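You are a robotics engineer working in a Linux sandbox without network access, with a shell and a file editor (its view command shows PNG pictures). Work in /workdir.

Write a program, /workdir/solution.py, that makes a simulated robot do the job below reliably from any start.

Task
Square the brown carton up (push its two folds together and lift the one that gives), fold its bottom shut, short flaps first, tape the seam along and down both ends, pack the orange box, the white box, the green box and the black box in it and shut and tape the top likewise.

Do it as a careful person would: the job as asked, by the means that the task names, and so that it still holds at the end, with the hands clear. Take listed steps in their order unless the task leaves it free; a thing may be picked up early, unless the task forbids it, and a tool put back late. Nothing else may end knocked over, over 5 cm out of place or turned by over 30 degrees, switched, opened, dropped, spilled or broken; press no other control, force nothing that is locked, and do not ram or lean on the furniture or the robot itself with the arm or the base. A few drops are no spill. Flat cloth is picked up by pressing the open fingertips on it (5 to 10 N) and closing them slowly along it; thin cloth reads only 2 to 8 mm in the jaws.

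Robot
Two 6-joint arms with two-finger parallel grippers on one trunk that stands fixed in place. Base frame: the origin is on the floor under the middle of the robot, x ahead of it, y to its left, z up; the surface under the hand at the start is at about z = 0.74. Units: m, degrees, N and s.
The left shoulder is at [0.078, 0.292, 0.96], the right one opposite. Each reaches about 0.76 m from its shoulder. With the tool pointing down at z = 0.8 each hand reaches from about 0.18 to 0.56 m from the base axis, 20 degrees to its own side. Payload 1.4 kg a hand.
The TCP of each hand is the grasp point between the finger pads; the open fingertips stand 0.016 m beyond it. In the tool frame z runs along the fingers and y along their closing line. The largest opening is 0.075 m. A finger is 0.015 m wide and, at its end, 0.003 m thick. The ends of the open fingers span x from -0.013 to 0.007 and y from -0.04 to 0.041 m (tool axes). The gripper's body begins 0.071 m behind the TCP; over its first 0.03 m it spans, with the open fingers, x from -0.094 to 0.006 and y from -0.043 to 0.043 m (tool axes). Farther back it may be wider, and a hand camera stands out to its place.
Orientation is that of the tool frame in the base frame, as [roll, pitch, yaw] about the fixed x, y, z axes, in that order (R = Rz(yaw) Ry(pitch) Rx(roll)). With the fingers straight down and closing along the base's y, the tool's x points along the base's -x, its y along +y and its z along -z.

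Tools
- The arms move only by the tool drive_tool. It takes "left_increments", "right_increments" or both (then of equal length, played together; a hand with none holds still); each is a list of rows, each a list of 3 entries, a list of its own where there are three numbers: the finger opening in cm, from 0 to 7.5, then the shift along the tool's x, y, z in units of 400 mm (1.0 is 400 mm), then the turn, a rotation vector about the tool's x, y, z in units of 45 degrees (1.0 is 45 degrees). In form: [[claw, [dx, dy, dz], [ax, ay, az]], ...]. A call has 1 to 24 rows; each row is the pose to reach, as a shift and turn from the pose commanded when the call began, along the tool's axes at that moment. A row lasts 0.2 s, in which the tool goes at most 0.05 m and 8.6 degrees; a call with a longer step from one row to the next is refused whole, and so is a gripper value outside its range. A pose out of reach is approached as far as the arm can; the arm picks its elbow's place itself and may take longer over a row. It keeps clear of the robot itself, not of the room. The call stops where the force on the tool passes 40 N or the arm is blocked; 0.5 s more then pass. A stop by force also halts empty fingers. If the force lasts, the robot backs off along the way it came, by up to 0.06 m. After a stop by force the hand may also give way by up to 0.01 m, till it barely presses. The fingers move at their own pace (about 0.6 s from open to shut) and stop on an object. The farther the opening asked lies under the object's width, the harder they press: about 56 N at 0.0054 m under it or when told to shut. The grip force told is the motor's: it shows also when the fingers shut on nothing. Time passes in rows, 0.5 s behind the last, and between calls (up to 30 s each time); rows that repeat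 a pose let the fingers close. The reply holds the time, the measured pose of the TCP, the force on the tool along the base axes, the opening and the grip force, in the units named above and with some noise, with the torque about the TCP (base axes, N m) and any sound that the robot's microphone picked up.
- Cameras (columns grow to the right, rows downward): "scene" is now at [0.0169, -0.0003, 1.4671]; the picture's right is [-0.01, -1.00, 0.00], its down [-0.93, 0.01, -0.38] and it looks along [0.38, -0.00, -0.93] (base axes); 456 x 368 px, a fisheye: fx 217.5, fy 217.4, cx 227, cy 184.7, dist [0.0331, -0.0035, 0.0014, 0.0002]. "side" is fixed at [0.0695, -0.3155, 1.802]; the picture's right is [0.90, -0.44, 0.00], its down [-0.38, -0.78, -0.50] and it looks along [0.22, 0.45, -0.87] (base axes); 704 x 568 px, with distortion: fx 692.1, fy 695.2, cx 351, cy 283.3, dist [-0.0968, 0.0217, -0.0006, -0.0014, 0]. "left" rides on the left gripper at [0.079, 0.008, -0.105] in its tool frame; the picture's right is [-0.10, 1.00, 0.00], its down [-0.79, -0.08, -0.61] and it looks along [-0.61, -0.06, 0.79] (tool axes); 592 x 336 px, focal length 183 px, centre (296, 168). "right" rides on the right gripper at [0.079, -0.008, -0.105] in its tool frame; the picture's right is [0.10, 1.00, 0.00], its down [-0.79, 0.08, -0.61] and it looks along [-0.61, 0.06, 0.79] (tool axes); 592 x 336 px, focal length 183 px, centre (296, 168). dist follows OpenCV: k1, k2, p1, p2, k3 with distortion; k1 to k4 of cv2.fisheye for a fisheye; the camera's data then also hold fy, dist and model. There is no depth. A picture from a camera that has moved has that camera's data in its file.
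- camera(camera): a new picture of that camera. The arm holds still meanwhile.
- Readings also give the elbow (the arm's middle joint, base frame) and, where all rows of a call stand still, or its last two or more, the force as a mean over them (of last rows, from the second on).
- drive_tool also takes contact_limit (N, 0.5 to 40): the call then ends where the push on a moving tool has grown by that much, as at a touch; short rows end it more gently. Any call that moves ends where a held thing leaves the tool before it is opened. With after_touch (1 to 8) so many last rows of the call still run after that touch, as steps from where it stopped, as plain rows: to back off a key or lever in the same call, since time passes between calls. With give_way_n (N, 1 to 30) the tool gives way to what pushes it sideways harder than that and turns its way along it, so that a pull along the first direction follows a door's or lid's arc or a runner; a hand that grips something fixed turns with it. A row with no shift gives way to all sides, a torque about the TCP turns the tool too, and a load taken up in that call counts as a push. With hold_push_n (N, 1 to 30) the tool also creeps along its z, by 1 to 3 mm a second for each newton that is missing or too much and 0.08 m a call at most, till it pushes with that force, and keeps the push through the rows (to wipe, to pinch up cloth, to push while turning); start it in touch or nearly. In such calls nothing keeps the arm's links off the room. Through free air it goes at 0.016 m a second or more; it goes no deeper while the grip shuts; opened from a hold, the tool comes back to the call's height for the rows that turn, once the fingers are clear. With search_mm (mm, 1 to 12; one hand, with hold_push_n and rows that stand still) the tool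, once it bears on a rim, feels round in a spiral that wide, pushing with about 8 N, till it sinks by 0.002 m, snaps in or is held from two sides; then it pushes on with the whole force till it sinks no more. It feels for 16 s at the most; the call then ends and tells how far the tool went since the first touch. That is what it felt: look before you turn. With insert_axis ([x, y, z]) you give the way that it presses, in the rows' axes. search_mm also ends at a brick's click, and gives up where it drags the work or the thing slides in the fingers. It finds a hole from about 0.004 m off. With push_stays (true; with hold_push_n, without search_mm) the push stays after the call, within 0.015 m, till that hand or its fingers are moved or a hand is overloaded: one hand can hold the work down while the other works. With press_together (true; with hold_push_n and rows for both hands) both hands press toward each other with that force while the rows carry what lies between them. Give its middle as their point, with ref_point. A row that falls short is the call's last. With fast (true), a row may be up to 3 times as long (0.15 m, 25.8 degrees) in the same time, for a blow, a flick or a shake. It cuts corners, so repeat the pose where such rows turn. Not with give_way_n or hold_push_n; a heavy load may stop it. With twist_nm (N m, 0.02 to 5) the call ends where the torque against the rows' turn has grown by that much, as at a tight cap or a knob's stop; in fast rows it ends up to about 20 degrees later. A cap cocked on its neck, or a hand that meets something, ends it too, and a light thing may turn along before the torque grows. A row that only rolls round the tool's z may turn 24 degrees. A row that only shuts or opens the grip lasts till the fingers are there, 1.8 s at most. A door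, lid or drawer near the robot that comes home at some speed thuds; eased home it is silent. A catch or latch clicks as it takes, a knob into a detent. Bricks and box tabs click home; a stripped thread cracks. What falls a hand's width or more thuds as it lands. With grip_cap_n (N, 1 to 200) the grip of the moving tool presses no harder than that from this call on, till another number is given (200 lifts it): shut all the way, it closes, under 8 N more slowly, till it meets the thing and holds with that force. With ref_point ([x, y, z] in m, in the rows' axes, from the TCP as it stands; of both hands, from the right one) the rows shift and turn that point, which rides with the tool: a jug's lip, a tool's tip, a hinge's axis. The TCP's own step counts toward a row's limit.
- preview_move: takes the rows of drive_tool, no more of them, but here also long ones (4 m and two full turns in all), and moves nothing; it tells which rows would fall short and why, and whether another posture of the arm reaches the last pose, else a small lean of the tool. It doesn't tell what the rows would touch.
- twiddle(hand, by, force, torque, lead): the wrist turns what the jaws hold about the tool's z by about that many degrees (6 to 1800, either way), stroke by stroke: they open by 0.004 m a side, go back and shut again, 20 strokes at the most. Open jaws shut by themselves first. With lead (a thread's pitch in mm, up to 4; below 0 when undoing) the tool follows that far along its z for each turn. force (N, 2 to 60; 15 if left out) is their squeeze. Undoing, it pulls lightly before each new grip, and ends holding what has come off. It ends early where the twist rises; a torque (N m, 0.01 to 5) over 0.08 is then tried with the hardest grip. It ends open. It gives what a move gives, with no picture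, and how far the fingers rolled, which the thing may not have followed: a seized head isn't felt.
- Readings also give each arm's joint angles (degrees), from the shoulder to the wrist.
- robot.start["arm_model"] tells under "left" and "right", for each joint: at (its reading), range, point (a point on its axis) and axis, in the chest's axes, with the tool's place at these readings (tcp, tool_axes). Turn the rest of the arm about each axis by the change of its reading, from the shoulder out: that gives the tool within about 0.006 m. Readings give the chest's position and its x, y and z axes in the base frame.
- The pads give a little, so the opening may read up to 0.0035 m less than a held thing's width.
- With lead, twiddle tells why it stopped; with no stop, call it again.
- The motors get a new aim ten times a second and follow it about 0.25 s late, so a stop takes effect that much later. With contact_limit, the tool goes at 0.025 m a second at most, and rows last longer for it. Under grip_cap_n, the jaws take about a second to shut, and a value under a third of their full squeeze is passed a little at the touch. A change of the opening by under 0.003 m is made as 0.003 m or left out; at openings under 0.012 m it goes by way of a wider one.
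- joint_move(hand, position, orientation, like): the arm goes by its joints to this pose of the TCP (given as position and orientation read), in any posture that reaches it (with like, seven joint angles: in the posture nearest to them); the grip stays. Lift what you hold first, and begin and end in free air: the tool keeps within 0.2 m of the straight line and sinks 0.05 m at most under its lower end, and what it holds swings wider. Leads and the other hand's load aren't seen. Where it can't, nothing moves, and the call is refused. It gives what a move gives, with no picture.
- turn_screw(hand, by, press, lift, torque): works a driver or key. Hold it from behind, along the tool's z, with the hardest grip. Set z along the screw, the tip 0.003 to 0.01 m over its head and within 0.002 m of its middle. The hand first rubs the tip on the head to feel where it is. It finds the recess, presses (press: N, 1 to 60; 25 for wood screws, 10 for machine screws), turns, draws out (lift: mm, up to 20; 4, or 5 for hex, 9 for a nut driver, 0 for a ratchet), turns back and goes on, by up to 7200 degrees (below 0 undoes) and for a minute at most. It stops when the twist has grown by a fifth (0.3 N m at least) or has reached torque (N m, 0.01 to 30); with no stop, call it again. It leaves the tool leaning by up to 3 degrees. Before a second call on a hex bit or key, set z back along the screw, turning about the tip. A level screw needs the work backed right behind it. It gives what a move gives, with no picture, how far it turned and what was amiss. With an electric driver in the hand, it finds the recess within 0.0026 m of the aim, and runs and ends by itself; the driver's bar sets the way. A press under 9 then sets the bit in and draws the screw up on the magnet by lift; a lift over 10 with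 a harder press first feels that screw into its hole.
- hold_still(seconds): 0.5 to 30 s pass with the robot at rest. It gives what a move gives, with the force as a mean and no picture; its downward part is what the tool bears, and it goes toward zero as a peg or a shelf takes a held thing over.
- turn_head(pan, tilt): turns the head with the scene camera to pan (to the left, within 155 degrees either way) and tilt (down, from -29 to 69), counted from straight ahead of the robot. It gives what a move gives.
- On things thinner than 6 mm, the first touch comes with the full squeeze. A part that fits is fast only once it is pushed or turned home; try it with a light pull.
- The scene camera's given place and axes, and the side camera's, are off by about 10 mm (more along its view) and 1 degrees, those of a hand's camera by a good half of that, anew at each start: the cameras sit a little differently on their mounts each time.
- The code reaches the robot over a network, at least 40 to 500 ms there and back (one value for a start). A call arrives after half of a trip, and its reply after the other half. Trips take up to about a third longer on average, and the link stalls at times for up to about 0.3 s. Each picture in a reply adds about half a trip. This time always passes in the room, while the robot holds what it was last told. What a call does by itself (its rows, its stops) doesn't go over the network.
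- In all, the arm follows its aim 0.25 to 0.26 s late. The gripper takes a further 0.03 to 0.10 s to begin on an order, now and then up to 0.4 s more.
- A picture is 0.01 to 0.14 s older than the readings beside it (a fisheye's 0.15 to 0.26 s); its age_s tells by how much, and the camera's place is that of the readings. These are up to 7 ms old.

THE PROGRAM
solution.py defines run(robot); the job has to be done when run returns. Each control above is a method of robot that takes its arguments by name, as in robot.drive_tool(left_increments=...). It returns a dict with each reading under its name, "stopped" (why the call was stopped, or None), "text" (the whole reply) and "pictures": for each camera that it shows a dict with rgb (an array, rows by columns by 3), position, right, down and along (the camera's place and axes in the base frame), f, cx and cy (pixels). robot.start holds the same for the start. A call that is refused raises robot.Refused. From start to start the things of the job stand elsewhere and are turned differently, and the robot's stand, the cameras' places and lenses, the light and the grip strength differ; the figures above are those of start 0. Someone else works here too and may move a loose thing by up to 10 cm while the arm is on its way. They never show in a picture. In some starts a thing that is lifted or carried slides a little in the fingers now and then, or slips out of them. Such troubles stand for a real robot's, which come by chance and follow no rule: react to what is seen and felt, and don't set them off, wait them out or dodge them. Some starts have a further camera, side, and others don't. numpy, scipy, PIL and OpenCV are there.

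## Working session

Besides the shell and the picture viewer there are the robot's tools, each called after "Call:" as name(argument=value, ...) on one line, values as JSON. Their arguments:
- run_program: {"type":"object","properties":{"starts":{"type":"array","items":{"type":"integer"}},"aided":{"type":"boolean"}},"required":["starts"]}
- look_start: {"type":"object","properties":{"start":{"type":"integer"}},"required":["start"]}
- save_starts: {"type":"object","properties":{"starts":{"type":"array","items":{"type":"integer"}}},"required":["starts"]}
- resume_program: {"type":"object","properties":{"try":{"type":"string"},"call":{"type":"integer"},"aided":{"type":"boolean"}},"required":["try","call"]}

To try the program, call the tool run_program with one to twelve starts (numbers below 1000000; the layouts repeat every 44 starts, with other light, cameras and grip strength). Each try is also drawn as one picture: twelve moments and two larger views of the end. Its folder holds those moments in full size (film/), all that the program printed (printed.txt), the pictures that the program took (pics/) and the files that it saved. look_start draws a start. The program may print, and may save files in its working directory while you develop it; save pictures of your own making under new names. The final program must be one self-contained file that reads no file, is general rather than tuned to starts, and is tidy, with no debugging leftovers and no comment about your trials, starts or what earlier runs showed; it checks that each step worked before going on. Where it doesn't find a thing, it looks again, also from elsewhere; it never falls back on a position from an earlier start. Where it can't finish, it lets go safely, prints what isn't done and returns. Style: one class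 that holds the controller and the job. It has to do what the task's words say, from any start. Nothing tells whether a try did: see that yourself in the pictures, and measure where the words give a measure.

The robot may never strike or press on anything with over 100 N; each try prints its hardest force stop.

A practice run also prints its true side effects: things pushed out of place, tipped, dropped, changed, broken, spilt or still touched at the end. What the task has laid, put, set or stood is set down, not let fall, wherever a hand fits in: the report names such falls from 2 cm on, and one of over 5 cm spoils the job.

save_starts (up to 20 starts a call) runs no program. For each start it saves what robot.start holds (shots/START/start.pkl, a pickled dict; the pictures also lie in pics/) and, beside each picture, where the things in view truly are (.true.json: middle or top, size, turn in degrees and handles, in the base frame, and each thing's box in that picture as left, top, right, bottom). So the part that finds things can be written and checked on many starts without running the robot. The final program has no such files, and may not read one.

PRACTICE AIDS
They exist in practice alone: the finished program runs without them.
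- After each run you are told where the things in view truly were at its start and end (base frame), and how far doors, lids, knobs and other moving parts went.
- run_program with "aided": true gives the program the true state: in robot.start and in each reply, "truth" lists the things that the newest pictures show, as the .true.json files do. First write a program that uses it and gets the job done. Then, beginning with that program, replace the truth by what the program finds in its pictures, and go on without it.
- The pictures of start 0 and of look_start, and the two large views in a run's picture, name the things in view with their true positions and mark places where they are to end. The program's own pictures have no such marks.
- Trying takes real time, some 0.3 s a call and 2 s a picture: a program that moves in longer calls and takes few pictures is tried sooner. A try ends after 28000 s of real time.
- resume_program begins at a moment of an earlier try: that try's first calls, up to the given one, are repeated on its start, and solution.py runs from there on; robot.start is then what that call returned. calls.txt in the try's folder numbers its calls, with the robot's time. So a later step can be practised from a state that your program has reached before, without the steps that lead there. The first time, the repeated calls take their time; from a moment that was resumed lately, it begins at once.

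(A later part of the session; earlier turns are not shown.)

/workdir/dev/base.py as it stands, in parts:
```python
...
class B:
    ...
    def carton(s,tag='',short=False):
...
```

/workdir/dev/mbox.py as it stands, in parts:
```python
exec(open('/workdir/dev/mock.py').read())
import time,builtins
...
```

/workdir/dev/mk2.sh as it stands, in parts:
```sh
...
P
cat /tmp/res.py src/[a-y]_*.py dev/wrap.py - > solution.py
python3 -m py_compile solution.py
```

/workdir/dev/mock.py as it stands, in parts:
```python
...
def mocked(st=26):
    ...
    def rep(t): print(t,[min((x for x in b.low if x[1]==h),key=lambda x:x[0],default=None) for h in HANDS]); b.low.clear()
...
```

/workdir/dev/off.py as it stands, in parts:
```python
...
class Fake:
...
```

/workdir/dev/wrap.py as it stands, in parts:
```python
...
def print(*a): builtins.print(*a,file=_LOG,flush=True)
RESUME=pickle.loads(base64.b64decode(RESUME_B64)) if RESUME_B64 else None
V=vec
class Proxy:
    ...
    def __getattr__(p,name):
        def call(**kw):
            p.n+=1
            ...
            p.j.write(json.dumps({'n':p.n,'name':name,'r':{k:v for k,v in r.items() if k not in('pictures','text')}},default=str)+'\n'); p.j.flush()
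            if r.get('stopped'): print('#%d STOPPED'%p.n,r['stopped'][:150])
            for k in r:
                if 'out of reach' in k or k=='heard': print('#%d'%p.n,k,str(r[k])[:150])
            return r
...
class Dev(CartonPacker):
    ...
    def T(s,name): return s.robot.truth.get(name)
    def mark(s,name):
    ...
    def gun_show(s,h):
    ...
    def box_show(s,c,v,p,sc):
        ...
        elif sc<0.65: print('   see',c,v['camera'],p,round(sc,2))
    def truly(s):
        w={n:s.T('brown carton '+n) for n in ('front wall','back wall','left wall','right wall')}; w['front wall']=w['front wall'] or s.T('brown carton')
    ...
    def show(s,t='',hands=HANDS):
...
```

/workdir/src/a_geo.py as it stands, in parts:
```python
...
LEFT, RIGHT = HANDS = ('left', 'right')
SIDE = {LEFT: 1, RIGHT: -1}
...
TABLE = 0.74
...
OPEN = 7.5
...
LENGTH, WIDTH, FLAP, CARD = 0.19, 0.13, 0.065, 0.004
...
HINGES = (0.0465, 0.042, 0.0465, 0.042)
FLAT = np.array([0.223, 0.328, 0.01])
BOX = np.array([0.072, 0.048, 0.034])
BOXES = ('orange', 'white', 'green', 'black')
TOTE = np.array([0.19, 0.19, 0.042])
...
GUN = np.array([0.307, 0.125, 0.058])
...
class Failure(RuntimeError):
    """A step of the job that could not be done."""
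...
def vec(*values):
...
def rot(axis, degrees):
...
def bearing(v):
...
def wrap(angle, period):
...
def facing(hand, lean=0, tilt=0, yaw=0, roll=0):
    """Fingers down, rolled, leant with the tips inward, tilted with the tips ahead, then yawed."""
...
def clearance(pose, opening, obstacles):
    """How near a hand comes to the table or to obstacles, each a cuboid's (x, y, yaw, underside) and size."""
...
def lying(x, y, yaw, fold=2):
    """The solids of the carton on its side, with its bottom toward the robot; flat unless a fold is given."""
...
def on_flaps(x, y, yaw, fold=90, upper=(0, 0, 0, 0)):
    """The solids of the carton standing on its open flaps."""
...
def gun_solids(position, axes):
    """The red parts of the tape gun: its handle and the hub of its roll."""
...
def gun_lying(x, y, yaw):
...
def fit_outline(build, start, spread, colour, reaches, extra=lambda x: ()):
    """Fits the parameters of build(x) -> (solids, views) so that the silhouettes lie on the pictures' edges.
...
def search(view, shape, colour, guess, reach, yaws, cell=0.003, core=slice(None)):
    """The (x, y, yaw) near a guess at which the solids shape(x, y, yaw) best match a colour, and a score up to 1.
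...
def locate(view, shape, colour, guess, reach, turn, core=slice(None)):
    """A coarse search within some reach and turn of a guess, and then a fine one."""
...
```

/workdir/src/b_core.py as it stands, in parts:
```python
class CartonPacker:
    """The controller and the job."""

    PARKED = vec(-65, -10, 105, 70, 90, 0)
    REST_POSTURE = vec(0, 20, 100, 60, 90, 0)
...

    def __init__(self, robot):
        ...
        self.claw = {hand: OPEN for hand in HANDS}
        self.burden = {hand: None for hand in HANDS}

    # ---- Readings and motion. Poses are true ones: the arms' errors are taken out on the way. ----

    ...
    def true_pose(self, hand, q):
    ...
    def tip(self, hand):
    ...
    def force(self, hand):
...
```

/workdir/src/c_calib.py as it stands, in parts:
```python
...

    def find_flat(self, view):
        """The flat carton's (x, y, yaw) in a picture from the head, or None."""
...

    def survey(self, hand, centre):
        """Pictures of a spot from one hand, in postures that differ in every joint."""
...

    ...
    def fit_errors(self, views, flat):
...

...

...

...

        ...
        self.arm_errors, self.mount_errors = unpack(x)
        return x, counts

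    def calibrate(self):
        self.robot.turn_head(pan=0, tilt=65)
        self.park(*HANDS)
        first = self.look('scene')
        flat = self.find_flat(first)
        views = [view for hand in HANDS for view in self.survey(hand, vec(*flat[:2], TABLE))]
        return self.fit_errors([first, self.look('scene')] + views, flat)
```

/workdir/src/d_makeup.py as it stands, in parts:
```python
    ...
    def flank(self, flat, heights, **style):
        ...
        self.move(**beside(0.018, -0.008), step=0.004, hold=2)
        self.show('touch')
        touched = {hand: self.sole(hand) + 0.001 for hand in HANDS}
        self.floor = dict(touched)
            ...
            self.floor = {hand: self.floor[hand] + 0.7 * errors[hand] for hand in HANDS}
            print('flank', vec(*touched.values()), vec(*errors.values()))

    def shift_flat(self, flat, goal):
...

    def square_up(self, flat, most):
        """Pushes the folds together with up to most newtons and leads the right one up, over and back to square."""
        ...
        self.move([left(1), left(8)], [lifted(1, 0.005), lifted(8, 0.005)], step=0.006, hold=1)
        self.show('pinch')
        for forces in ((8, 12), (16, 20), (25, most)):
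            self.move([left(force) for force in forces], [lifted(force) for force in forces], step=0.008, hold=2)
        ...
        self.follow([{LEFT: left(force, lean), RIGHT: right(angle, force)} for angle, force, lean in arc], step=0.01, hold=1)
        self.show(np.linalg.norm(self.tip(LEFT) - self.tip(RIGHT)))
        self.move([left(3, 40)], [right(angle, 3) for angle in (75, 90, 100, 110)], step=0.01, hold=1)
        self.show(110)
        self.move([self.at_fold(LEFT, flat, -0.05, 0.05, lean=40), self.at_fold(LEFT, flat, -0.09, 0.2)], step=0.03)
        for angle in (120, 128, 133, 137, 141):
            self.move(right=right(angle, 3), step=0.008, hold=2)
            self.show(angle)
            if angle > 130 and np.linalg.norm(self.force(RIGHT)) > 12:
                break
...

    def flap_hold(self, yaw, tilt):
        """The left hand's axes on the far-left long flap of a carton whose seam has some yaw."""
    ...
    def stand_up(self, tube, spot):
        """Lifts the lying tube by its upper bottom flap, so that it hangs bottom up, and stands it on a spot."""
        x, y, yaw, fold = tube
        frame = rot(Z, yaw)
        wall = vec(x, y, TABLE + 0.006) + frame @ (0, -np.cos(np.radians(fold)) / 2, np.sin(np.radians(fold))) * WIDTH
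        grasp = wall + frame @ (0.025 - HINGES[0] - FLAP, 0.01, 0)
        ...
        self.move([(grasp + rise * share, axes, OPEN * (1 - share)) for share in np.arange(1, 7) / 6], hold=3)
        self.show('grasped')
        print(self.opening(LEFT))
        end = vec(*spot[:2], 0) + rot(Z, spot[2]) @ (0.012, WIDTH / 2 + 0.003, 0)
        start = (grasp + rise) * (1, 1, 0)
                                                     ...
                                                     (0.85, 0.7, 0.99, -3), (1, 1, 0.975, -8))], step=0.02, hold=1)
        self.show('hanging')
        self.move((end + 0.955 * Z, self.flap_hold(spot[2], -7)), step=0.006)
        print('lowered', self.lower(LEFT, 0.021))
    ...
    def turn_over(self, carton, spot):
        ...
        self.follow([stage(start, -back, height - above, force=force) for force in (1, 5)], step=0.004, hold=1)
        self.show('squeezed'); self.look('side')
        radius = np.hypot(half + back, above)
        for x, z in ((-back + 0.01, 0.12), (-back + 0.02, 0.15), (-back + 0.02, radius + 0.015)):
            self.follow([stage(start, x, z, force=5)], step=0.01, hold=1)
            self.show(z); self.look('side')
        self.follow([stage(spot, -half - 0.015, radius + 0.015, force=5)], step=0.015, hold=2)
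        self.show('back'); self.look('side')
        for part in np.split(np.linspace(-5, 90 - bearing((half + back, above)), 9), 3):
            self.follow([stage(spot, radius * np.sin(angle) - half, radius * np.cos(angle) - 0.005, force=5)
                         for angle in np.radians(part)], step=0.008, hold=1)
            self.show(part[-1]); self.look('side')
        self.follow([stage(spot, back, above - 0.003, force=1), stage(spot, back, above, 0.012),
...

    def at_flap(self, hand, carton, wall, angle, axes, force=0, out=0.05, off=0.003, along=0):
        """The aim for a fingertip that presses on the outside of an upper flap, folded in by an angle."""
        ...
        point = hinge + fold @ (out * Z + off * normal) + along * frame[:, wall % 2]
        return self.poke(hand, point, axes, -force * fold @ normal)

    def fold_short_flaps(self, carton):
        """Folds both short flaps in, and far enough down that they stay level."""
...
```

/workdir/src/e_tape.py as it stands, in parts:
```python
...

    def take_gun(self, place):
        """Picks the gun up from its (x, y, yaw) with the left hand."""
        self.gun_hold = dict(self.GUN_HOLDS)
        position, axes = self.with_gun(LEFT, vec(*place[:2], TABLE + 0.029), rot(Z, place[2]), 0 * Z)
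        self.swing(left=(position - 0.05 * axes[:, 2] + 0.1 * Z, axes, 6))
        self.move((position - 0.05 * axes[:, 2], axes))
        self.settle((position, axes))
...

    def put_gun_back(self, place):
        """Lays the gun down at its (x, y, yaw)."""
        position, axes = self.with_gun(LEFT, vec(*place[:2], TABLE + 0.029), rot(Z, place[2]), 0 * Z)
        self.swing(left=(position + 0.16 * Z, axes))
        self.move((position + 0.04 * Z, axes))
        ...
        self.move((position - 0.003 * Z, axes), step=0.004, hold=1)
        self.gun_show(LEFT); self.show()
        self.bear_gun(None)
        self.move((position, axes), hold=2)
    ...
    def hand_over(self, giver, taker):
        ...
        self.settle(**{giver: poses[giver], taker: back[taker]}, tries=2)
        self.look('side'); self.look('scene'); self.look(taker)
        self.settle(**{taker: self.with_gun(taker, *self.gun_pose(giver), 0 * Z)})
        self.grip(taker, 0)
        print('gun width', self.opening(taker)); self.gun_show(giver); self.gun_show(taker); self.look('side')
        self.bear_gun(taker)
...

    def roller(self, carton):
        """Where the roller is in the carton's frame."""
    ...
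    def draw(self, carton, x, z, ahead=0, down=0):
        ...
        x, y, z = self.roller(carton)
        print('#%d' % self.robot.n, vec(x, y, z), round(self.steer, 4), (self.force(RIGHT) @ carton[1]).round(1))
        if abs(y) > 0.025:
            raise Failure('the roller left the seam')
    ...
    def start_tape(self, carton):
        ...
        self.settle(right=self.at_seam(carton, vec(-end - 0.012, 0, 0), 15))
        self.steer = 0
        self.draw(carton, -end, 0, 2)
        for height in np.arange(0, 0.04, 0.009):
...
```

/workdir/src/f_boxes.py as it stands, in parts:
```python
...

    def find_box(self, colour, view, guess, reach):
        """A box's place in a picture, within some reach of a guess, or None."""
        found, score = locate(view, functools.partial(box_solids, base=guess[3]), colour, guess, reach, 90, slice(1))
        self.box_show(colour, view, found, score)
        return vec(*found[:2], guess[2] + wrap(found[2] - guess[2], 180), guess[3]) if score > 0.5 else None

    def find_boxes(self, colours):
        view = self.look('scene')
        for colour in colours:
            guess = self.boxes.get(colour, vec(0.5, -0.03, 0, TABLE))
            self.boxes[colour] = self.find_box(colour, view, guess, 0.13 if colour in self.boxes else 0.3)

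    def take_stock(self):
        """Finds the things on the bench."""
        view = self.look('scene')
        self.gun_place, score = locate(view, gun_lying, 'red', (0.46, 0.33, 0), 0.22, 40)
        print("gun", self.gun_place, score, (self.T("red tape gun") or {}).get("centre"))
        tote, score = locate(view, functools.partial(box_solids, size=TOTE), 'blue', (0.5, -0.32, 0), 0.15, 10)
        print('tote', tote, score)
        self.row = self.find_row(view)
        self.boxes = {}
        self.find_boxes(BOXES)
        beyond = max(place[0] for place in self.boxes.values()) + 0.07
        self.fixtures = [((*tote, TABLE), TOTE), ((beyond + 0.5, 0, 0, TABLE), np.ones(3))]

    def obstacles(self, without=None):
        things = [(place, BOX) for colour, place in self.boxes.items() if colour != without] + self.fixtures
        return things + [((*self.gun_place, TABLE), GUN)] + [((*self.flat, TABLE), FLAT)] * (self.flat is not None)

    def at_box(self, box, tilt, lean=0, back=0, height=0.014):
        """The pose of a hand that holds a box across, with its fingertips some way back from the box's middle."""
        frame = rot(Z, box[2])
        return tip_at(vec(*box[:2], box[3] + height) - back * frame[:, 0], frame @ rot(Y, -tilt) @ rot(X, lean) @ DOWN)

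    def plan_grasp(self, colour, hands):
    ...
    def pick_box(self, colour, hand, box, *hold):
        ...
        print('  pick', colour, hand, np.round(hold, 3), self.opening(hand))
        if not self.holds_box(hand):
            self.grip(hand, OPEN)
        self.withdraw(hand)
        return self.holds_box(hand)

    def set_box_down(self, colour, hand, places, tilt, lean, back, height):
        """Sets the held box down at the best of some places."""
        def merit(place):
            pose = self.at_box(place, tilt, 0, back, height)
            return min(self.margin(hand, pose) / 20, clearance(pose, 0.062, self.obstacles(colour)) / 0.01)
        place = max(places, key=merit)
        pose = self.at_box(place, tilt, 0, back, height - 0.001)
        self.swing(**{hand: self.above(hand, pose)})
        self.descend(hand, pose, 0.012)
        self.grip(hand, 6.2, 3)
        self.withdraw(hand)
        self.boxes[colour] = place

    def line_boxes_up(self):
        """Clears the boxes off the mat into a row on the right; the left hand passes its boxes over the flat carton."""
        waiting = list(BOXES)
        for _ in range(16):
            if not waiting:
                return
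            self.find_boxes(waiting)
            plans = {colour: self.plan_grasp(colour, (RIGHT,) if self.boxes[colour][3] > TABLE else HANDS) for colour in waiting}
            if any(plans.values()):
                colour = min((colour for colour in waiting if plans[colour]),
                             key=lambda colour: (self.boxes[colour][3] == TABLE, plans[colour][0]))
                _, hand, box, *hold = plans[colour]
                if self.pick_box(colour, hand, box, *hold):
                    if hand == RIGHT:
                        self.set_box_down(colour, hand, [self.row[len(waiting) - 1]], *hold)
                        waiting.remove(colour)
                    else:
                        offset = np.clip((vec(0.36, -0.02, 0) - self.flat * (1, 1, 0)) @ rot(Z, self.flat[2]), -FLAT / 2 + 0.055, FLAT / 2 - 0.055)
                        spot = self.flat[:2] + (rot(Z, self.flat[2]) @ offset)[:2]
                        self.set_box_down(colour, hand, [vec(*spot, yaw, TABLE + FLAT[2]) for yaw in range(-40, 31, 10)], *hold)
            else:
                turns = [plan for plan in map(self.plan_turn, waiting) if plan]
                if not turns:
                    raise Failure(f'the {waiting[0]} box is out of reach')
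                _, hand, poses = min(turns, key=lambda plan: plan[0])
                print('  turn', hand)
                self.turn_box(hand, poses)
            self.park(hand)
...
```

View /workdir/v/a.png

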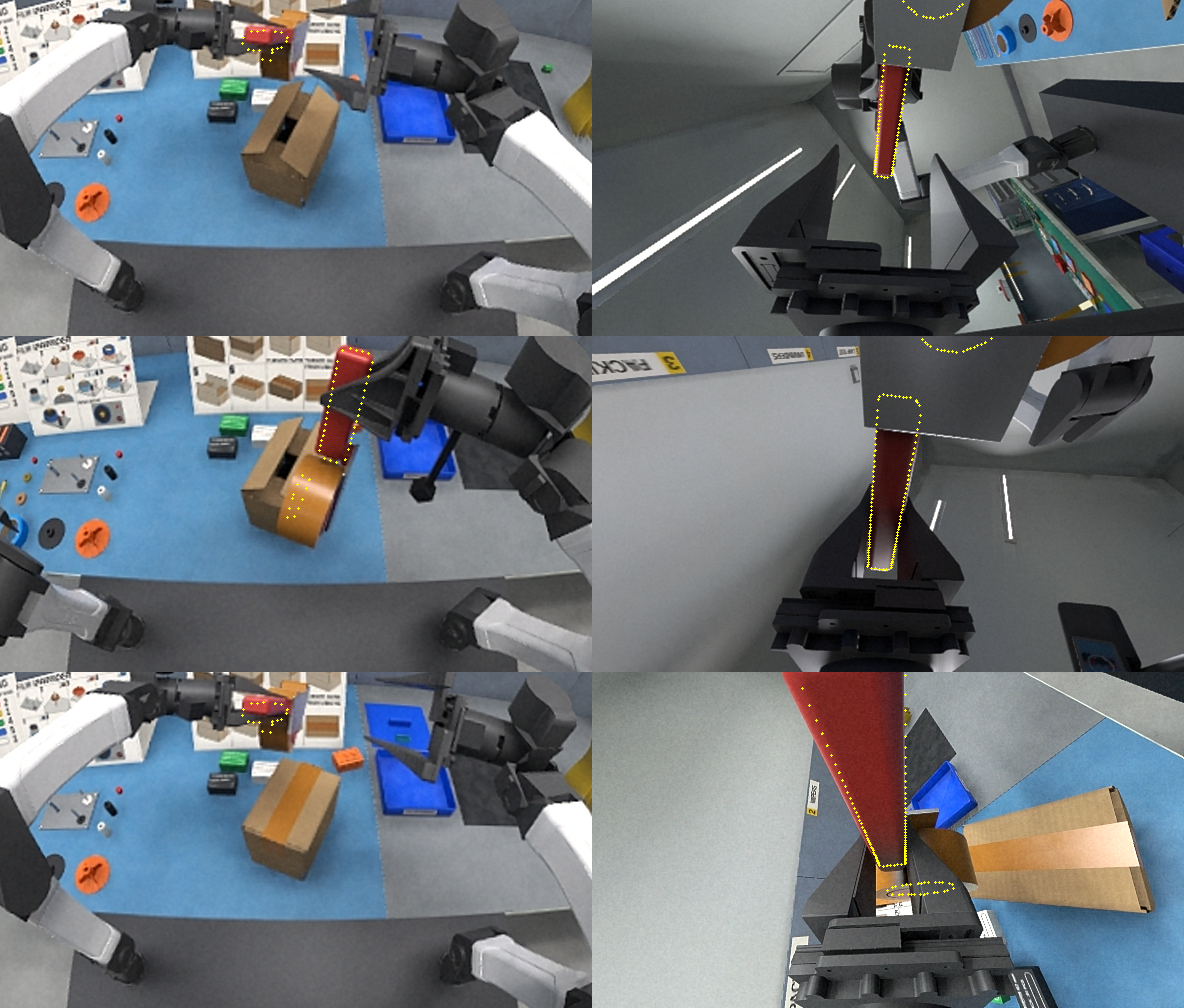

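```bash
cd /workdir
python3 - <<'E'
s=open('src/b_core.py').read()
s=s.rstrip('\n')+'''

    def viewpoints(self):
        """Pictures of the bench from one place after another, for as long as more are asked for."""
        yield self.look('scene')
        for pan in (-20, 20):
            self.robot.turn_head(pan=pan, tilt=58)
            view = self.look('scene')
            self.robot.turn_head(pan=0, tilt=self.HEAD_TILT)
            yield view
        for hand in HANDS:
            if all(burden is None for burden in self.burden.values()):
                self.swing(hold=2, **{hand: (vec(0.5, 0.12 * SIDE[hand], 1.08), facing(hand, 10, 40, -20 * SIDE[hand]), OPEN)})
                view = self.look(hand)
                self.park(hand)
                yield view

    def seek(self, name, find):
        """What find(view) makes of the first picture in which it finds its thing."""
        for view in self.viewpoints():
            if (found := find(view)) is not None:
                return found
        raise Failure(f'the {name} was not found')

'''
s=s.replace("    PARKED = ","    HEAD_TILT = 65\n    PARKED = ")
s=s.replace("        self.burden = {hand: None for hand in HANDS}\n","        self.burden = {hand: None for hand in HANDS}\n        self.boxes = {}\n")
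open('src/b_core.py','w').write(s)

s=open('src/a_geo.py').read()
s+='''def fit_carton(view, shape, guess, reach, turn):
    """The (x, y, yaw) near a guess of the carton whose solids are shape(x, y, yaw), or None if it isn't seen so."""
    rough, score = search(view, shape, 'brown', guess, reach, guess[2] + np.arange(-turn, turn + 1, 3))
    place, [(points, matched)] = fit_outline(lambda x: (shape(*x), [view]), rough, (0.02, 0.02, 5), 'brown', (6, 3, 2))
    print('   carton', place, round(score, 2), points, matched)
    return place if score > 0.6 and matched > 0.55 * points else None


'''
open('src/a_geo.py','w').write(s)

s=open('src/c_calib.py').read()
i=s.index('    def find_flat'); j=s.index('    def survey')
s=s[:i]+'''    def find_flat(self):
        self.flat = self.seek('flat carton', lambda view: fit_carton(view, lying, (0.38, 0.03, 0), 0.26, 60))
        return self.flat

'''+s[j:]
i=s.index('    def calibrate')
s=s[:i]+'''    def calibrate(self):
        """Works out the errors of the arms and cameras from pictures of the flat carton."""
        self.robot.turn_head(pan=0, tilt=self.HEAD_TILT)
        self.park(*HANDS)
        for _ in range(3):
            flat = self.find_flat()
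            views = [view for hand in HANDS for view in self.survey(hand, vec(*flat[:2], TABLE))]
            lay_still = np.all(np.abs(self.find_flat() - flat) < (0.002, 0.002, 1))
            if lay_still and self.fit_errors([self.look('scene')] + views, flat):
                return
        raise Failure('the pictures of the flat carton do not agree')

'''
s=s.replace("        return x, counts\n","        print('calib', counts.sum(0))\n        return counts[:, 1].sum() > 0.6 * counts[:, 0].sum()\n")
open('src/c_calib.py','w').write(s)
E
python3 - <<'E'
exec(open('/workdir/dev/off.py').read())
for r in ((54,26),(53,8),(54,20),(56,3)):
    b=CartonPacker(Fake(0)); vs=views(r); f=fit_carton(vs[0],lying,(0.38,0.03,0),0.26,60); b.fit_errors(vs[1:16],f)
for r,n,shape,g in ((44,None,lambda *x:lying(*x,90),(0.37,0.05,0)),(48,71,on_flaps,(0.39,0,-26)),(48,86,lambda *x:on_flaps(*x,90,(0,98,0,98)),(0.39,0,-26)),(48,98,lambda *x:on_flaps(*x,90,(52,98,52,98)),(0.39,0,-26)),(48,98,lambda *x:on_flaps(*x,90,(0,98,0,98)),(0.39,0,-26)),(48,98,lambda *x:on_flaps(*x,90,(90,98,90,98)),(0.39,0,-26)),(48,71,lambda *x:on_flaps(*x,90,(0,98,0,98)),(0.39,0,-26)),(48,71,lambda *x:lying(*x,90),(0.39,0,-26)),(52,209,lambda *x:on_flaps(*x,90,(90,98,90,98)),(0.39,0,-26)),(52,234,upright,(0.39,0,-26)),(52,234,on_flaps,(0.39,0,-26))):
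    vs=[v for v in views(r) if v['camera']=='scene']; v=[v for v in vs if v['n']==n][0] if n else vs[3]; print(r,n,end=''); fit_carton(v,shape,g,0.13,24)
E
```

```text
   carton [0.3735 0.0168 1.0813] 0.88 123 119
calib [2335 2225]
   carton [ 0.4374 -0.0174  4.212 ] 0.92 115 104
calib [2391 2231]
   carton [ 0.4068  0.0703 -0.757 ] 0.92 116 111
calib [2399 2283]
   carton [ 0.4394  0.0372 26.7501] 0.86 118 92
calib [2387 2179]
44 None   carton [ 0.3719  0.0748 -1.3075] 0.89 87 78
48 71   carton [  0.3972  -0.0041 -26.8869] 0.81 87 61
48 86   carton [  0.3958   0.0015 -22.8839] 0.81 95 65
48 98   carton [  0.3958  -0.0004 -23.2867] 0.85 84 79
48 98   carton [  0.3969   0.0001 -22.8325] 0.61 95 44
48 98   carton [  0.3968  -0.0004 -23.0299] 0.82 88 71
48 71   carton [  0.3993  -0.005  -26.2029] 0.68 94 52
48 71   carton [  0.4591  -0.0033 -19.9842] 0.55 84 37
52 209   carton [  0.3953  -0.0023 -23.2631] 0.66 88 79
52 234   carton [  0.4034  -0.0029 -23.8511] 0.87 85 83
52 234   carton [  0.3477  -0.0019 -15.8464] 0.46 109 28
```

```bash
cd /workdir; python3 - <<'E'
s=open('src/a_geo.py').read()
s=s.replace("matched > 0.55 * points","matched > 0.5 * points")
open('src/a_geo.py','w').write(s)

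s=open('src/d_makeup.py').read()
s=s.replace("            print('flank', vec(*touched.values()), vec(*errors.values()))\n","")
s=s.replace("        self.show('touch')\n","")
s=s.replace("    def square_up(self, flat, most):","    def open_flat(self, flat, most):")
s=s.replace('''        self.show(np.linalg.norm(self.tip(LEFT) - self.tip(RIGHT)))
''','''        self.show(np.linalg.norm(self.tip(LEFT) - self.tip(RIGHT)))
''')
s=s.replace("        self.show('pinch')\n","").replace("        self.show(110)\n","").replace("            self.show(angle)\n","")
s=s.replace("self.show('squeezed'); self.look('side')\n        ","").replace("            self.show(z); self.look('side')\n","").replace("        self.show('back'); self.look('side')\n","").replace("self.show(part[-1]); self.look('side')","self.show(part[-1])")
s=s.replace("        self.show('hanging')\n","").replace("        print(self.opening(LEFT))\n","").replace("self.show('grasped')","self.show(('grasped', self.opening(LEFT)))")
s=s.replace("    def flap_hold(",'''    def square_up(self):
        """Brings the flat carton to the middle, clear of the gun, and opens it into a tube."""
        for _ in range(3):
            flat = self.find_flat()
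            goal = vec(np.clip(flat[0], 0.35, 0.43), self.spot[1] - 0.05, 0)
            if np.all(np.abs(flat - goal) < (0.02, 0.025, 8)):
                break
            self.shift_flat(flat, goal)
            self.park(*HANDS)
        self.open_flat(flat, 30)
        self.park(*HANDS)

    def find_carton(self, stance, flaps=(0, 0, 0, 0)):
        """Finds the carton where it stands, on_flaps or upright, with its upper flaps at some angles."""
        place = self.seek('carton', lambda view: fit_carton(view, lambda *x: stance(*x, 90, flaps), self.spot, 0.14, 36))
        print('   truly', self.truly())
        self.carton = vec(*place[:2], TABLE + HINGES[0] + (FLAP if stance is on_flaps else CARD / 4)), rot(Z, place[2])
        return self.carton

    def flap_hold(''')
s=s.replace("        x, y, yaw, fold = tube\n","        x, y, yaw = tube\n")
s=s.replace("wall = vec(x, y, TABLE + 0.006) + frame @ (0, -np.cos(np.radians(fold)) / 2, np.sin(np.radians(fold))) * WIDTH","wall = vec(x, y, TABLE + 0.006 + WIDTH)")
s=s.replace('''force=0, out=0.05, off=0.003, along=0):''','''force=0, out=0.05, off=0.003, along=0, down=0):''').replace("return self.poke(hand, point, axes, -force * fold @ normal)","return self.poke(hand, point, axes, -force * fold @ normal - down * Z)")
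i=s.index("    def fold_short_flaps")
s=s[:i]+'''    def at_far_flap(self, carton, angle, force=0, **where):
        axes = facing(RIGHT, np.interp(angle, (100, 135, 165), (25, 12, -3)), 12, bearing(carton[1][:, 1]))
        return self.at_flap(RIGHT, carton, 1, angle, axes, force, along=-0.02, **where)

    def at_long_flap(self, hand, carton, angle, force=0, out=0.048, off=0.004, **where):
        wall, skew = (2, 10) if hand == LEFT else (0, 0)
        axes = facing(hand, np.interp(angle, (10, 90), (65, 28)), 15, bearing(carton[1][:, 0]) + skew)
        return self.at_flap(hand, carton, wall, angle, axes, force, out, off, **where)

    def push_short_flaps(self, stage, seconds):
        """Folds both short flaps at once through stage(angle, force), and holds them at the end."""
        self.swing(**stage(0, out=0.11, off=0.035))
        self.move(**stage(0, off=0.02))
        self.settle(**stage(0, off=0.009))
        self.follow([stage(angle, np.interp(angle, (0, 25, 120, 165), (0, 2.5, 2.5, 4))) for angle in range(0, 166, 15)],
                    step=0.007, hold=1)
        self.show('short')
        self.wait(seconds)

    def fold_short_flaps(self, carton):
        """Folds both short flaps in, and far enough down that they stay level."""
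        def stage(angle, force=0, **where):
            axes = facing(LEFT, np.interp(angle, (100, 135, 165), (28, 15, 0)), 15, bearing(carton[1][:, 1]), -35)
            return {LEFT: self.at_flap(LEFT, carton, 3, angle, axes, force, along=-0.008, **where),
                    RIGHT: self.at_far_flap(carton, angle, force, **where)}
        self.push_short_flaps(stage, 3)
        self.follow([stage(angle) for angle in range(150, 59, -15)], step=0.012)
        self.move(**stage(60, out=0.07, off=0.09))

    def push_long_flaps(self, carton, hands, down=0):
        """Folds the long flaps of some hands flat; a hand that works alone also bears down, so as not to tip the carton."""
        def stage(angle, force=0, **where):
            return {hand: self.at_long_flap(hand, carton, angle, force, **where) for hand in hands}
        self.swing(**stage(0, out=0.13, off=0.05))
        self.move(**stage(0, off=0.03))
        self.settle(**stage(0, off=0.012))
        for group in (((0, 0), (5, 2), (12, 4), (20, 6)), ((30, 6), (45, 5)), ((60, 5), (75, 5), (92, 6))):
            self.follow([stage(angle, force, down=down * force) for angle, force in group], step=0.006, hold=1)
            self.show(group[-1])

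    def release_long_flaps(self, carton):
        self.wait(8)
        self.follow([{hand: self.at_long_flap(hand, carton, angle) for hand in HANDS} for angle in (90, 75, 60, 45, 30)],
                    step=0.01)
        self.move(**{hand: self.at_long_flap(hand, carton, 30, out=0.09, off=0.05) for hand in HANDS})
        self.park(*HANDS)

    def fold_bottom(self):
        self.fold_short_flaps(self.find_carton(on_flaps))
        self.park(*HANDS)
        self.push_long_flaps(self.find_carton(on_flaps, (0, 95, 0, 95)), HANDS)
        self.release_long_flaps(self.carton)

    def fold_top(self):
        """The boxes stop the near short flap from taking a set, so the left hand holds it down for the first long flap."""
        carton = self.find_carton(upright)
        axes = facing(LEFT, 0, 45, bearing(carton[1][:, 0]))

        def near(angle, force=0, **where):
            return self.at_flap(LEFT, carton, 3, min(angle, 98), axes, force, along=0.022, **where)
        self.push_short_flaps(lambda *push, **where: {LEFT: near(*push, **where),
                                                      RIGHT: self.at_far_flap(carton, *push, **where)}, 4)
        self.move(near(98, 10), [self.at_far_flap(carton, angle) for angle in range(150, 59, -15)], step=0.012)
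        self.move(right=self.at_far_flap(carton, 60, out=0.07, off=0.09))
        self.show('held'); self.look('side'); self.mark('topshort')
        self.push_long_flaps(carton, [RIGHT], 0.5)
        self.look('side')
        self.move([near(98), near(90, off=0.03), near(90, out=0.02, off=0.11)], step=0.015)
        self.show('off')
        self.push_long_flaps(carton, [LEFT], 0.5)
        self.look('side')
        self.release_long_flaps(carton)

'''
open('src/d_makeup.py','w').write(s)

s=open('src/e_tape.py').read()
s=s.replace('''    def take_gun(self, place):
        """Picks the gun up from its (x, y, yaw) with the left hand."""
        self.gun_hold = dict(self.GUN_HOLDS)
        position, axes = self.with_gun(LEFT, vec(*place[:2], TABLE + 0.029), rot(Z, place[2]), 0 * Z)
        self.swing(left=(position - 0.05 * axes[:, 2] + 0.1 * Z, axes, 6))
        self.move(''','''    def find_gun(self):
        def find(view):
            place, score = locate(view, gun_lying, 'red', (0.44, 0.3, 0), 0.25, 50)
            print('   gun', place, round(score, 2), (self.T('red tape gun') or {}).get('centre'))
            return place if score > 0.45 else None
        self.gun_place = self.seek('tape gun', find)

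    def at_lying_gun(self):
        return self.with_gun(LEFT, vec(*self.gun_place[:2], TABLE + GUN[2] / 2), rot(Z, self.gun_place[2]), 0 * Z)

    def take_gun(self):
        """Picks the gun up with the left hand."""
        self.gun_hold = dict(self.GUN_HOLDS)
        self.find_gun()
        position, axes = self.at_lying_gun()
        self.swing(left=(position + 0.15 * Z + 0.02 * axes[:, 0] * (-1, -1, 0), axes, 6), hold=2)
        view = self.look(LEFT)
        self.gun_place, counts = fit_outline(lambda x: (gun_lying(*x), [view]), self.gun_place, (0.01, 0.01, 4), 'red', (14, 6, 3))
        print('   gun', self.gun_place, counts, self.T('red tape gun'))
        position, axes = self.at_lying_gun()
        self.move(''')
s=s.replace('''    def put_gun_back(self, place):
        """Lays the gun down at its (x, y, yaw)."""
        position, axes = self.with_gun(LEFT, vec(*place[:2], TABLE + 0.029), rot(Z, place[2]), 0 * Z)
''','''    def put_gun_back(self):
        position, axes = self.at_lying_gun()
''')
s=s.replace("        self.gun_show(LEFT); self.show()\n","")
s=s.replace("        self.look('side'); self.look('scene'); self.look(taker)\n","").replace("; self.gun_show(taker); self.look('side')","")
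s=s.replace("    def roller(self, carton):",'''    def sight_gun(self):
        """Measures how the gun's handle sits in the right hand."""
        views = [self.look('scene'), self.look(RIGHT)]
        grasp, axes = self.GUN_HOLDS[RIGHT]

        def handle(x):
            self.gun_hold[RIGHT] = grasp + (x[0], 0, x[1]), rot(Y, x[2]) @ axes
            return gun_solids(*self.gun_pose(RIGHT))[:1], views[:1]
        x, counts = fit_outline(handle, np.zeros(3), (0.008, 0.008, 4), 'red', (8, 4, 2))
        self.gun_show(RIGHT); handle(0 * x); self.gun_show(RIGHT)
        handle(x)
        print('   hold', x, counts)
        self.bear_gun(RIGHT)

    def roller(self, carton):''')
s=s.replace("        print('#%d' % self.robot.n, vec(x, y, z), round(self.steer, 4), (self.force(RIGHT) @ carton[1]).round(1))\n","        self.trace.append((self.robot.n, *(vec(x, y, z) * 1000).round(), *(self.force(RIGHT) @ carton[1]).round()))\n")
s=s.replace("        self.steer = 0\n","        self.steer = 0; self.trace = []\n")
s=s.rstrip('\n')+'''

    def cut_tape(self, carton):
        """Stands the gun up off the far end, which parts the tape, and takes both hands away."""
        self.move(right=self.at_seam(carton, vec(0.125, 0, 0), 42), step=0.008)
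        self.move(right=[self.at_seam(carton, vec(x, 0, z), lean) for x, z, lean in (
            (0.14, 0, 35), (0.15, 0.02, 25), (0.16, 0.05, 15), (0.16, 0.09, 10), (0.14, 0.13, 10))], step=0.015)
        self.move(self.shifted(LEFT, 0.08 * Z))

    def tape_seam(self, stance):
        """Tapes the seam on top of the carton, along and down both ends."""
        self.take_gun(); self.mark('gun')
        self.hand_over(LEFT, RIGHT); self.mark('handed')
        aside = self.true_pose(LEFT, self.PARKED), self.at_seam((self.carton[0] * (1, 1, 0) + 0.851 * Z, self.carton[1]), vec(0, -0.25, 0.15), 10)
        self.swing(*aside, hold=2)
        self.sight_gun()
        self.hold_flaps(self.find_carton(stance, (52, 95, 52, 95)))
        self.show('hold'); self.look(LEFT)
        carton = self.find_carton(stance, (90, 95, 90, 95)); self.mark('held')
        self.swing(right=self.at_seam(carton, vec(-0.13, -0.1, 0.13), 15), hold=2)
        self.look('scene'); self.gun_show(RIGHT)
        try:
            self.start_tape(carton)
            self.brace(carton); self.show('brace')
            self.finish_tape(carton); self.mark('down')
        finally:
            print(' '.join('%d:%d,%d,%d/%d,%d,%d' % t for t in self.trace))
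        self.cut_tape(carton)
        self.swing(*aside, hold=2)
        self.look('scene'); self.show(); self.mark('taped')
        self.hand_over(RIGHT, LEFT)
        self.park(RIGHT)
        self.put_gun_back()
        self.park(LEFT); self.mark('back')

'''
open('src/e_tape.py','w').write(s)

s=open('src/f_boxes.py').read()
i=s.index('    def find_box('); j=s.index('    def obstacles')
s=s[:i]+'''    def find_box(self, colour, view, guess, reach):
        """A box's place in a picture, within some reach of a guess, or None. The white one stands out by its top only."""
        found, score = locate(view, functools.partial(box_solids, base=guess[3]), colour, guess, reach, 90,
                              slice(1 if colour == 'white' else 2))
        self.box_show(colour, view, found, score)
        if score < 0.55:
            return None
        on_flat = self.flat is not None and np.all(np.abs(((found - self.flat) * (1, 1, 0)) @ rot(Z, self.flat[2])) < FLAT / 2)
        return vec(*found[:2], guess[2] + wrap(found[2] - guess[2], 180), TABLE + on_flat * FLAT[2])

    def find_boxes(self, colours):
        """Finds boxes, by preference near where they were last."""
        def find(colour, view):
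            places = [(self.boxes[colour], 0.14)] if colour in self.boxes else []
            found = (self.find_box(colour, view, *place) for place in places + [(vec(0.48, -0.03, 0, TABLE), 0.32)])
            return next((place for place in found if place is not None), None)
        view = self.look('scene')
        for colour in colours:
            place = find(colour, view)
            self.boxes[colour] = self.seek(colour + ' box', functools.partial(find, colour)) if place is None else place

    def take_stock(self):
        """Finds the things on the bench, and chooses where the boxes are to wait and where the carton is to stand."""
        self.find_flat()
        self.find_gun()
        self.find_boxes(BOXES)
        view = self.look('scene')
        tote, score = locate(view, functools.partial(box_solids, size=TOTE), 'blue', (0.5, -0.32, 0), 0.15, 10)
        beyond = max(place[0] for place in self.boxes.values()) + 0.07
        self.fixtures = [((beyond + 0.5, 0, 0, TABLE), np.ones(3))] + [((*tote, TABLE), TOTE)] * int(score > 0.4)
        self.row = self.find_row(view)
        self.spot = vec(0.39, np.clip(self.gun_place[1] - 0.335, -0.05, 0.04), -26)

'''+s[j:]
i=s.index('    def set_box_down')
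s=s[:i]+'''    def set_box_down(self, colour, hand, places, tilt, lean, back, height):
        """Carries the held box, low and on the near side of the bench, to the best of some places and sets it down."""
        def merit(place):
            pose = self.at_box(place, tilt, 0, back, height)
            return min(self.margin(hand, pose) / 20, clearance(pose, 0.062, self.obstacles(colour)) / 0.01)
        place = max(places, key=merit)
        position, axes = self.at_box(place, tilt, 0, back, height - 0.001)
        self.swing(**{hand: (vec(position[0], np.clip(position[1], -0.14, 0.14), position[2] + 0.075), axes)})
        self.move(**{hand: (position + 0.075 * Z, axes)})
        self.descend(hand, (position, axes), 0.012)
        self.grip(hand, 6.2, 3)
        self.withdraw(hand)
        self.boxes[colour] = place

    def recover_box(self, colour, hand):
        """Lets go after a carry that was cut short, and notes where the box has to be looked for."""
        if self.holds_box(hand):
            self.lower(hand, 0.2, 6, 0.005)
        self.boxes[colour] = vec(*self.tip(hand)[:2], 0, TABLE)
        self.grip(hand, OPEN)
        self.withdraw(hand)

    def move_box(self, colour, hand, box, tilt, *hold):
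        """Takes a box to the row, or to the top of the flat carton if it needs a better grasp; tells if it is in the row."""
        to_row = hand == RIGHT and tilt < 38
        if to_row:
            places = [slot for slot in self.row if all(np.linalg.norm(slot[:2] - other[:2]) > 0.06
                                                       for name, other in self.boxes.items() if name != colour)]
        else:
            frame, room = rot(Z, self.flat[2])[:2, :2], FLAT[:2] / 2 - 0.055
            relay = self.flat[:2] + frame @ np.clip(((0.38, -0.02) - self.flat[:2]) @ frame, -room, room)
            places = [vec(*relay, yaw, TABLE + FLAT[2]) for yaw in range(-40, 31, 10)]
        try:
            if self.pick_box(colour, hand, box, tilt, *hold):
                self.set_box_down(colour, hand, places or self.row, tilt, *hold)
                return to_row
        except Stopped:
            self.recover_box(colour, hand)
        return False

    def line_boxes_up(self):
        """Clears the boxes off the mat into a row on the right, within reach for packing."""
        waiting = list(BOXES)
        for _ in range(24):
            self.find_boxes(waiting)
            relayed = [colour for colour in waiting if self.boxes[colour][3] > TABLE or self.boxes[colour][1] < -0.25]
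            plans = {colour: plan for colour in relayed if (plan := self.plan_grasp(colour, [RIGHT]))}
            plans = plans or {colour: plan for colour in waiting if (plan := self.plan_grasp(colour, HANDS))}
            if plans:
                colour = min(plans, key=lambda colour: plans[colour][0])
                if self.move_box(colour, *plans[colour][1:]):
                    waiting.remove(colour)
            else:
                turns = [plan for plan in map(self.plan_turn, waiting) if plan]
                if not turns:
                    raise Failure(f'the {waiting[0]} box is out of reach')
                print('  turn')
                self.turn_box(*min(turns, key=lambda plan: plan[0])[1:])
            self.park(*HANDS)
            if not waiting:
                self.fixtures = self.fixtures[1:]
                return
        raise Failure('the boxes could not be lined up')

    # Where the boxes go in the carton: along it, the height under them, and how far they lean as they are let go.
    BERTHS = ((-0.0625, 0.009, 18), (-0.001, 0.005, 0), (-0.064, 0.044, 20), (-0.001, 0.039, 0))

    def stow_box(self, carton, berth, hold):
        """Lowers the held box between the open flaps, across the carton, and lets it go where it touches down."""
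        centre, frame = carton
        along, base, lean = berth
        place = centre * (1, 1, 0) + frame @ (along, -0.012, TABLE + base)
        position, axes = self.at_box(vec(*place[:2], bearing(frame[:, 1]), place[2]), *hold)
        edge, turn = place + BOX[1] / 2 * frame[:, 0], rot(frame[:, 1], lean)
        position, axes = edge + turn @ (position - edge), turn @ axes
        inward = 0.001 * lean * frame[:, 0]
        over = (position + inward) * (1, 1, 0) + (TABLE + 0.225) * Z
        self.move(right=self.shifted(RIGHT, (over[2] - self.aim[RIGHT][0][2]) * Z))
        self.swing(right=(over, axes))
        self.settle(right=(over, axes), tolerance=0.002, tries=2)
        self.look('side')
        self.move(right=(position + inward + 0.06 * Z, axes), step=0.02)
        self.settle(right=(position + inward / 3 + 0.04 * Z, axes), tolerance=0.002, tries=2)
        self.move(right=(position + 0.014 * Z, axes), step=0.01)
        print('   touched', self.lower(RIGHT, 0.018, 5), (self.pose(RIGHT)[0] - position) @ frame)
        self.look('side')
        self.grip(RIGHT, 5.5, 3)
        self.move(right=[self.shifted(RIGHT, -0.04 * axes[:, 2]), (over - 0.03 * Z, axes)], step=0.015)

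    def tidy_boxes(self, carton):
        """Pushes the boxes together toward the near end, out of the way of the far short flap."""
        centre, frame = carton
        axes = facing(RIGHT, 16, 10, bearing(frame[:, 1]))

        def finger(along, height, force=0):
            return self.poke(RIGHT, centre * (1, 1, 0) + frame @ (along, -0.02, TABLE + height), axes, -force * frame[:, 0])
        self.swing(right=finger(0.045, 0.2))
        self.move(right=[finger(0.042, 0.1), finger(0.042, 0.03)], step=0.02)
        self.move(right=finger(0.016, 0.03), step=0.005, hold=1)
        self.show('tidy')
        self.move(right=[finger(0.035, 0.04), finger(0.04, 0.2)], step=0.02)

    def pack(self):
        self.flat, hold = None, (10, 0, 0.015, 0.019)
        for colour, berth in zip(BOXES, self.BERTHS):
            carton = self.find_carton(upright)
            self.find_boxes([colour])
            box = self.boxes[colour]
            self.pick_box(colour, RIGHT, vec(*box[:2], wrap(box[2], 180), box[3]), *hold)
            self.stow_box(carton, berth, hold)
            self.look(RIGHT); self.boxes_show()
            del self.boxes[colour]
            self.park(RIGHT); self.mark(colour)
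        self.tidy_boxes(self.find_carton(upright))
        self.look(RIGHT); self.boxes_show()
        self.park(RIGHT)
'''
s=s.replace('''        if not self.holds_box(hand):
            self.grip(hand, OPEN)
        self.withdraw(hand)
        return self.holds_box(hand)
''','''        if not self.holds_box(hand):
            self.grip(hand, OPEN)
            self.withdraw(hand)
            return False
        self.move(**{hand: self.shifted(hand, 0.07 * Z)}, step=0.025)
        return True
''')
open('src/f_boxes.py','w').write(s)
s=open('dev/wrap.py').read()
s=s.replace("    def truly(s):",'''    def boxes_show(s):
        c,F=s.carton
        print('   in carton',*[(n,(((V(*t['centre'])-c*(1,1,0))@F-(0,0,0.757))*1000).round().tolist(),round(wrap(t['yaw']-bearing(F[:,1]),180)),t['tilt']) for n in BOXES if (t:=s.T(n+' box')) and t['centre'][1]>-0.2],s.truly())
    def truly(s):''')
s=s.replace("if 'out of reach' in k or k=='heard':","if 'out of reach' in k or (k=='heard' and r[k]!='rip'):")
s=s.replace("            if r.get('stopped'):","            if 'rip' in str(r.get('heard')): p.rips=vars(p).get('rips',[])+[p.n]\n            if r.get('stopped'):")
open('dev/wrap.py','w').write(s)
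E
sed -i "s/print(' '.join('%d:%d,%d,%d\/%d,%d,%d' % t for t in self.trace))/print(' '.join('%d,%d,%d\/%d,%d,%d' % t[1:] + '*' * (t[0] in vars(self.robot).get('rips', [])) for t in self.trace))/" src/e_tape.py
cat > dev/full.py <<'E'
def stand(b):
    b.stand_up(b.seek('tube',lambda v:fit_carton(v,lambda *x:lying(*x,90),(*b.spot[:2],0),0.14,24)),b.spot); b.park(*HANDS)
def over(b):
    b.turn_over(b.find_carton(on_flaps,(90,95,90,95)),b.spot); b.park(*HANDS)
def main(b):
    steps=[('calibrated',b.calibrate),('stock',b.take_stock),('lined',b.line_boxes_up),('squared',b.square_up),('stood',lambda:stand(b)),('bottom',b.fold_bottom),
      ('tape1',lambda:b.tape_seam(on_flaps)),('over',lambda:over(b)),('packed',b.pack),('top',b.fold_top),('tape2',lambda:b.tape_seam(upright))]
    names=[n for n,_ in steps]; first=names.index(RESUME['step'])+1 if RESUME else 0
    for n,f in steps[first:]:
        f(); b.mark(n)
        if n==globals().get('LAST'): break
E
cat > dev/mockfull.py <<'E'
exec(open('/workdir/dev/mock.py').read())
b=mocked(26); b.mark=b.boxes_show=lambda *a:0; b.robot.n=0
b.spot=vec(*map(float,sys.argv[1:4])) if len(sys.argv)>3 else vec(0.39,0,-26)
def fc(stance,fl=0): b.carton=vec(*b.spot[:2],0.851 if stance is on_flaps else 0.7875),rot(Z,b.spot[2]); return b.carton
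b.find_carton=fc; b.lower=lambda *a:1
b.fold_bottom(); b.rep('bottom')
c=fc(upright)
for berth in b.BERTHS:
    b.move(right=b.at_box(vec(0.36,-0.4,0,0.8),10)); b.stow_box(c,berth,(10,0,0.015,0.019)); b.rep('stow')
b.tidy_boxes(c); b.rep('tidy'); b.fold_top(); b.rep('top')
b.gun_hold=dict(b.GUN_HOLDS); b.bear_gun(RIGHT); b.trace=[]
for st in (on_flaps,upright):
    c=fc(st); b.hold_flaps(c); b.brace(c); b.rep('hold'); b.steer=0
    b.swing(right=b.at_seam(c,vec(-0.13,-0.1,0.13),15)); b.move(right=[b.at_seam(c,p,15) for p in (vec(-0.15,-0.05,0.06),vec(-0.135,0,-0.015))])
    for x,z,a,d in ((-0.111,0,5,0),(-0.111,0.06,5,0),(-0.1,0.06,0,7),(0,0.06,0,7),(0.08,0.06,0,7),(0.115,0.06,0,6),(0.111,0,-5,0)): b.move(right=b.at_seam(c,vec(x,0,z),np.interp(x,(-0.04,0.08),(15,42)),vec(a,0,-d)))
    b.cut_tape(c); b.rep('tape')
E
python3 dev/mockfull.py | grep -v touched
```

```text
bottom [(np.float64(6.3), 'left', array([  5.,  39.,  61.,  82.,  21., -28.])), (np.float64(6.2), 'right', array([ 33.,  43.,  72.,  51.,  89., -31.]))]
stow [None, (np.float64(5.0), 'right', array([ 39.,  39.,  56.,  83.,  70., -23.]))]
stow [None, (np.float64(14.1), 'right', array([ 42.,  34.,  63.,  74.,  86., -22.]))]
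stow [None, (np.float64(3.3), 'right', array([ 38.,  41.,  54.,  85.,  68., -24.]))]
stow [None, (np.float64(14.1), 'right', array([ 42.,  34.,  63.,  74.,  86., -22.]))]
tidy [None, (np.float64(6.4), 'right', array([ 32.,  45.,  48.,  82.,  71., -34.]))]
top [(np.float64(8.5), 'left', array([  5.,  45.,  63.,  80.,  24., -26.])), (np.float64(6.6), 'right', array([ 20.,  49.,  41.,  78.,  62., -49.]))]
hold [(np.float64(5.5), 'left', array([26., 48., 43., 83., 49., 90.])), None]
tape [(np.float64(11.1), 'left', array([16., 39., 67., 77., 56., 76.])), (np.float64(21.3), 'right', array([ 37., -39., 121.,   3.,  63.,  16.]))]
hold [(np.float64(11.6), 'left', array([26., 47., 61., 67., 49., 90.])), None]
tape [(np.float64(24.2), 'left', array([16., 42., 78., 64., 56., 76.])), (np.float64(22.9), 'right', array([  4.,  46.,  89., -40.,  25.,  51.]))]
```

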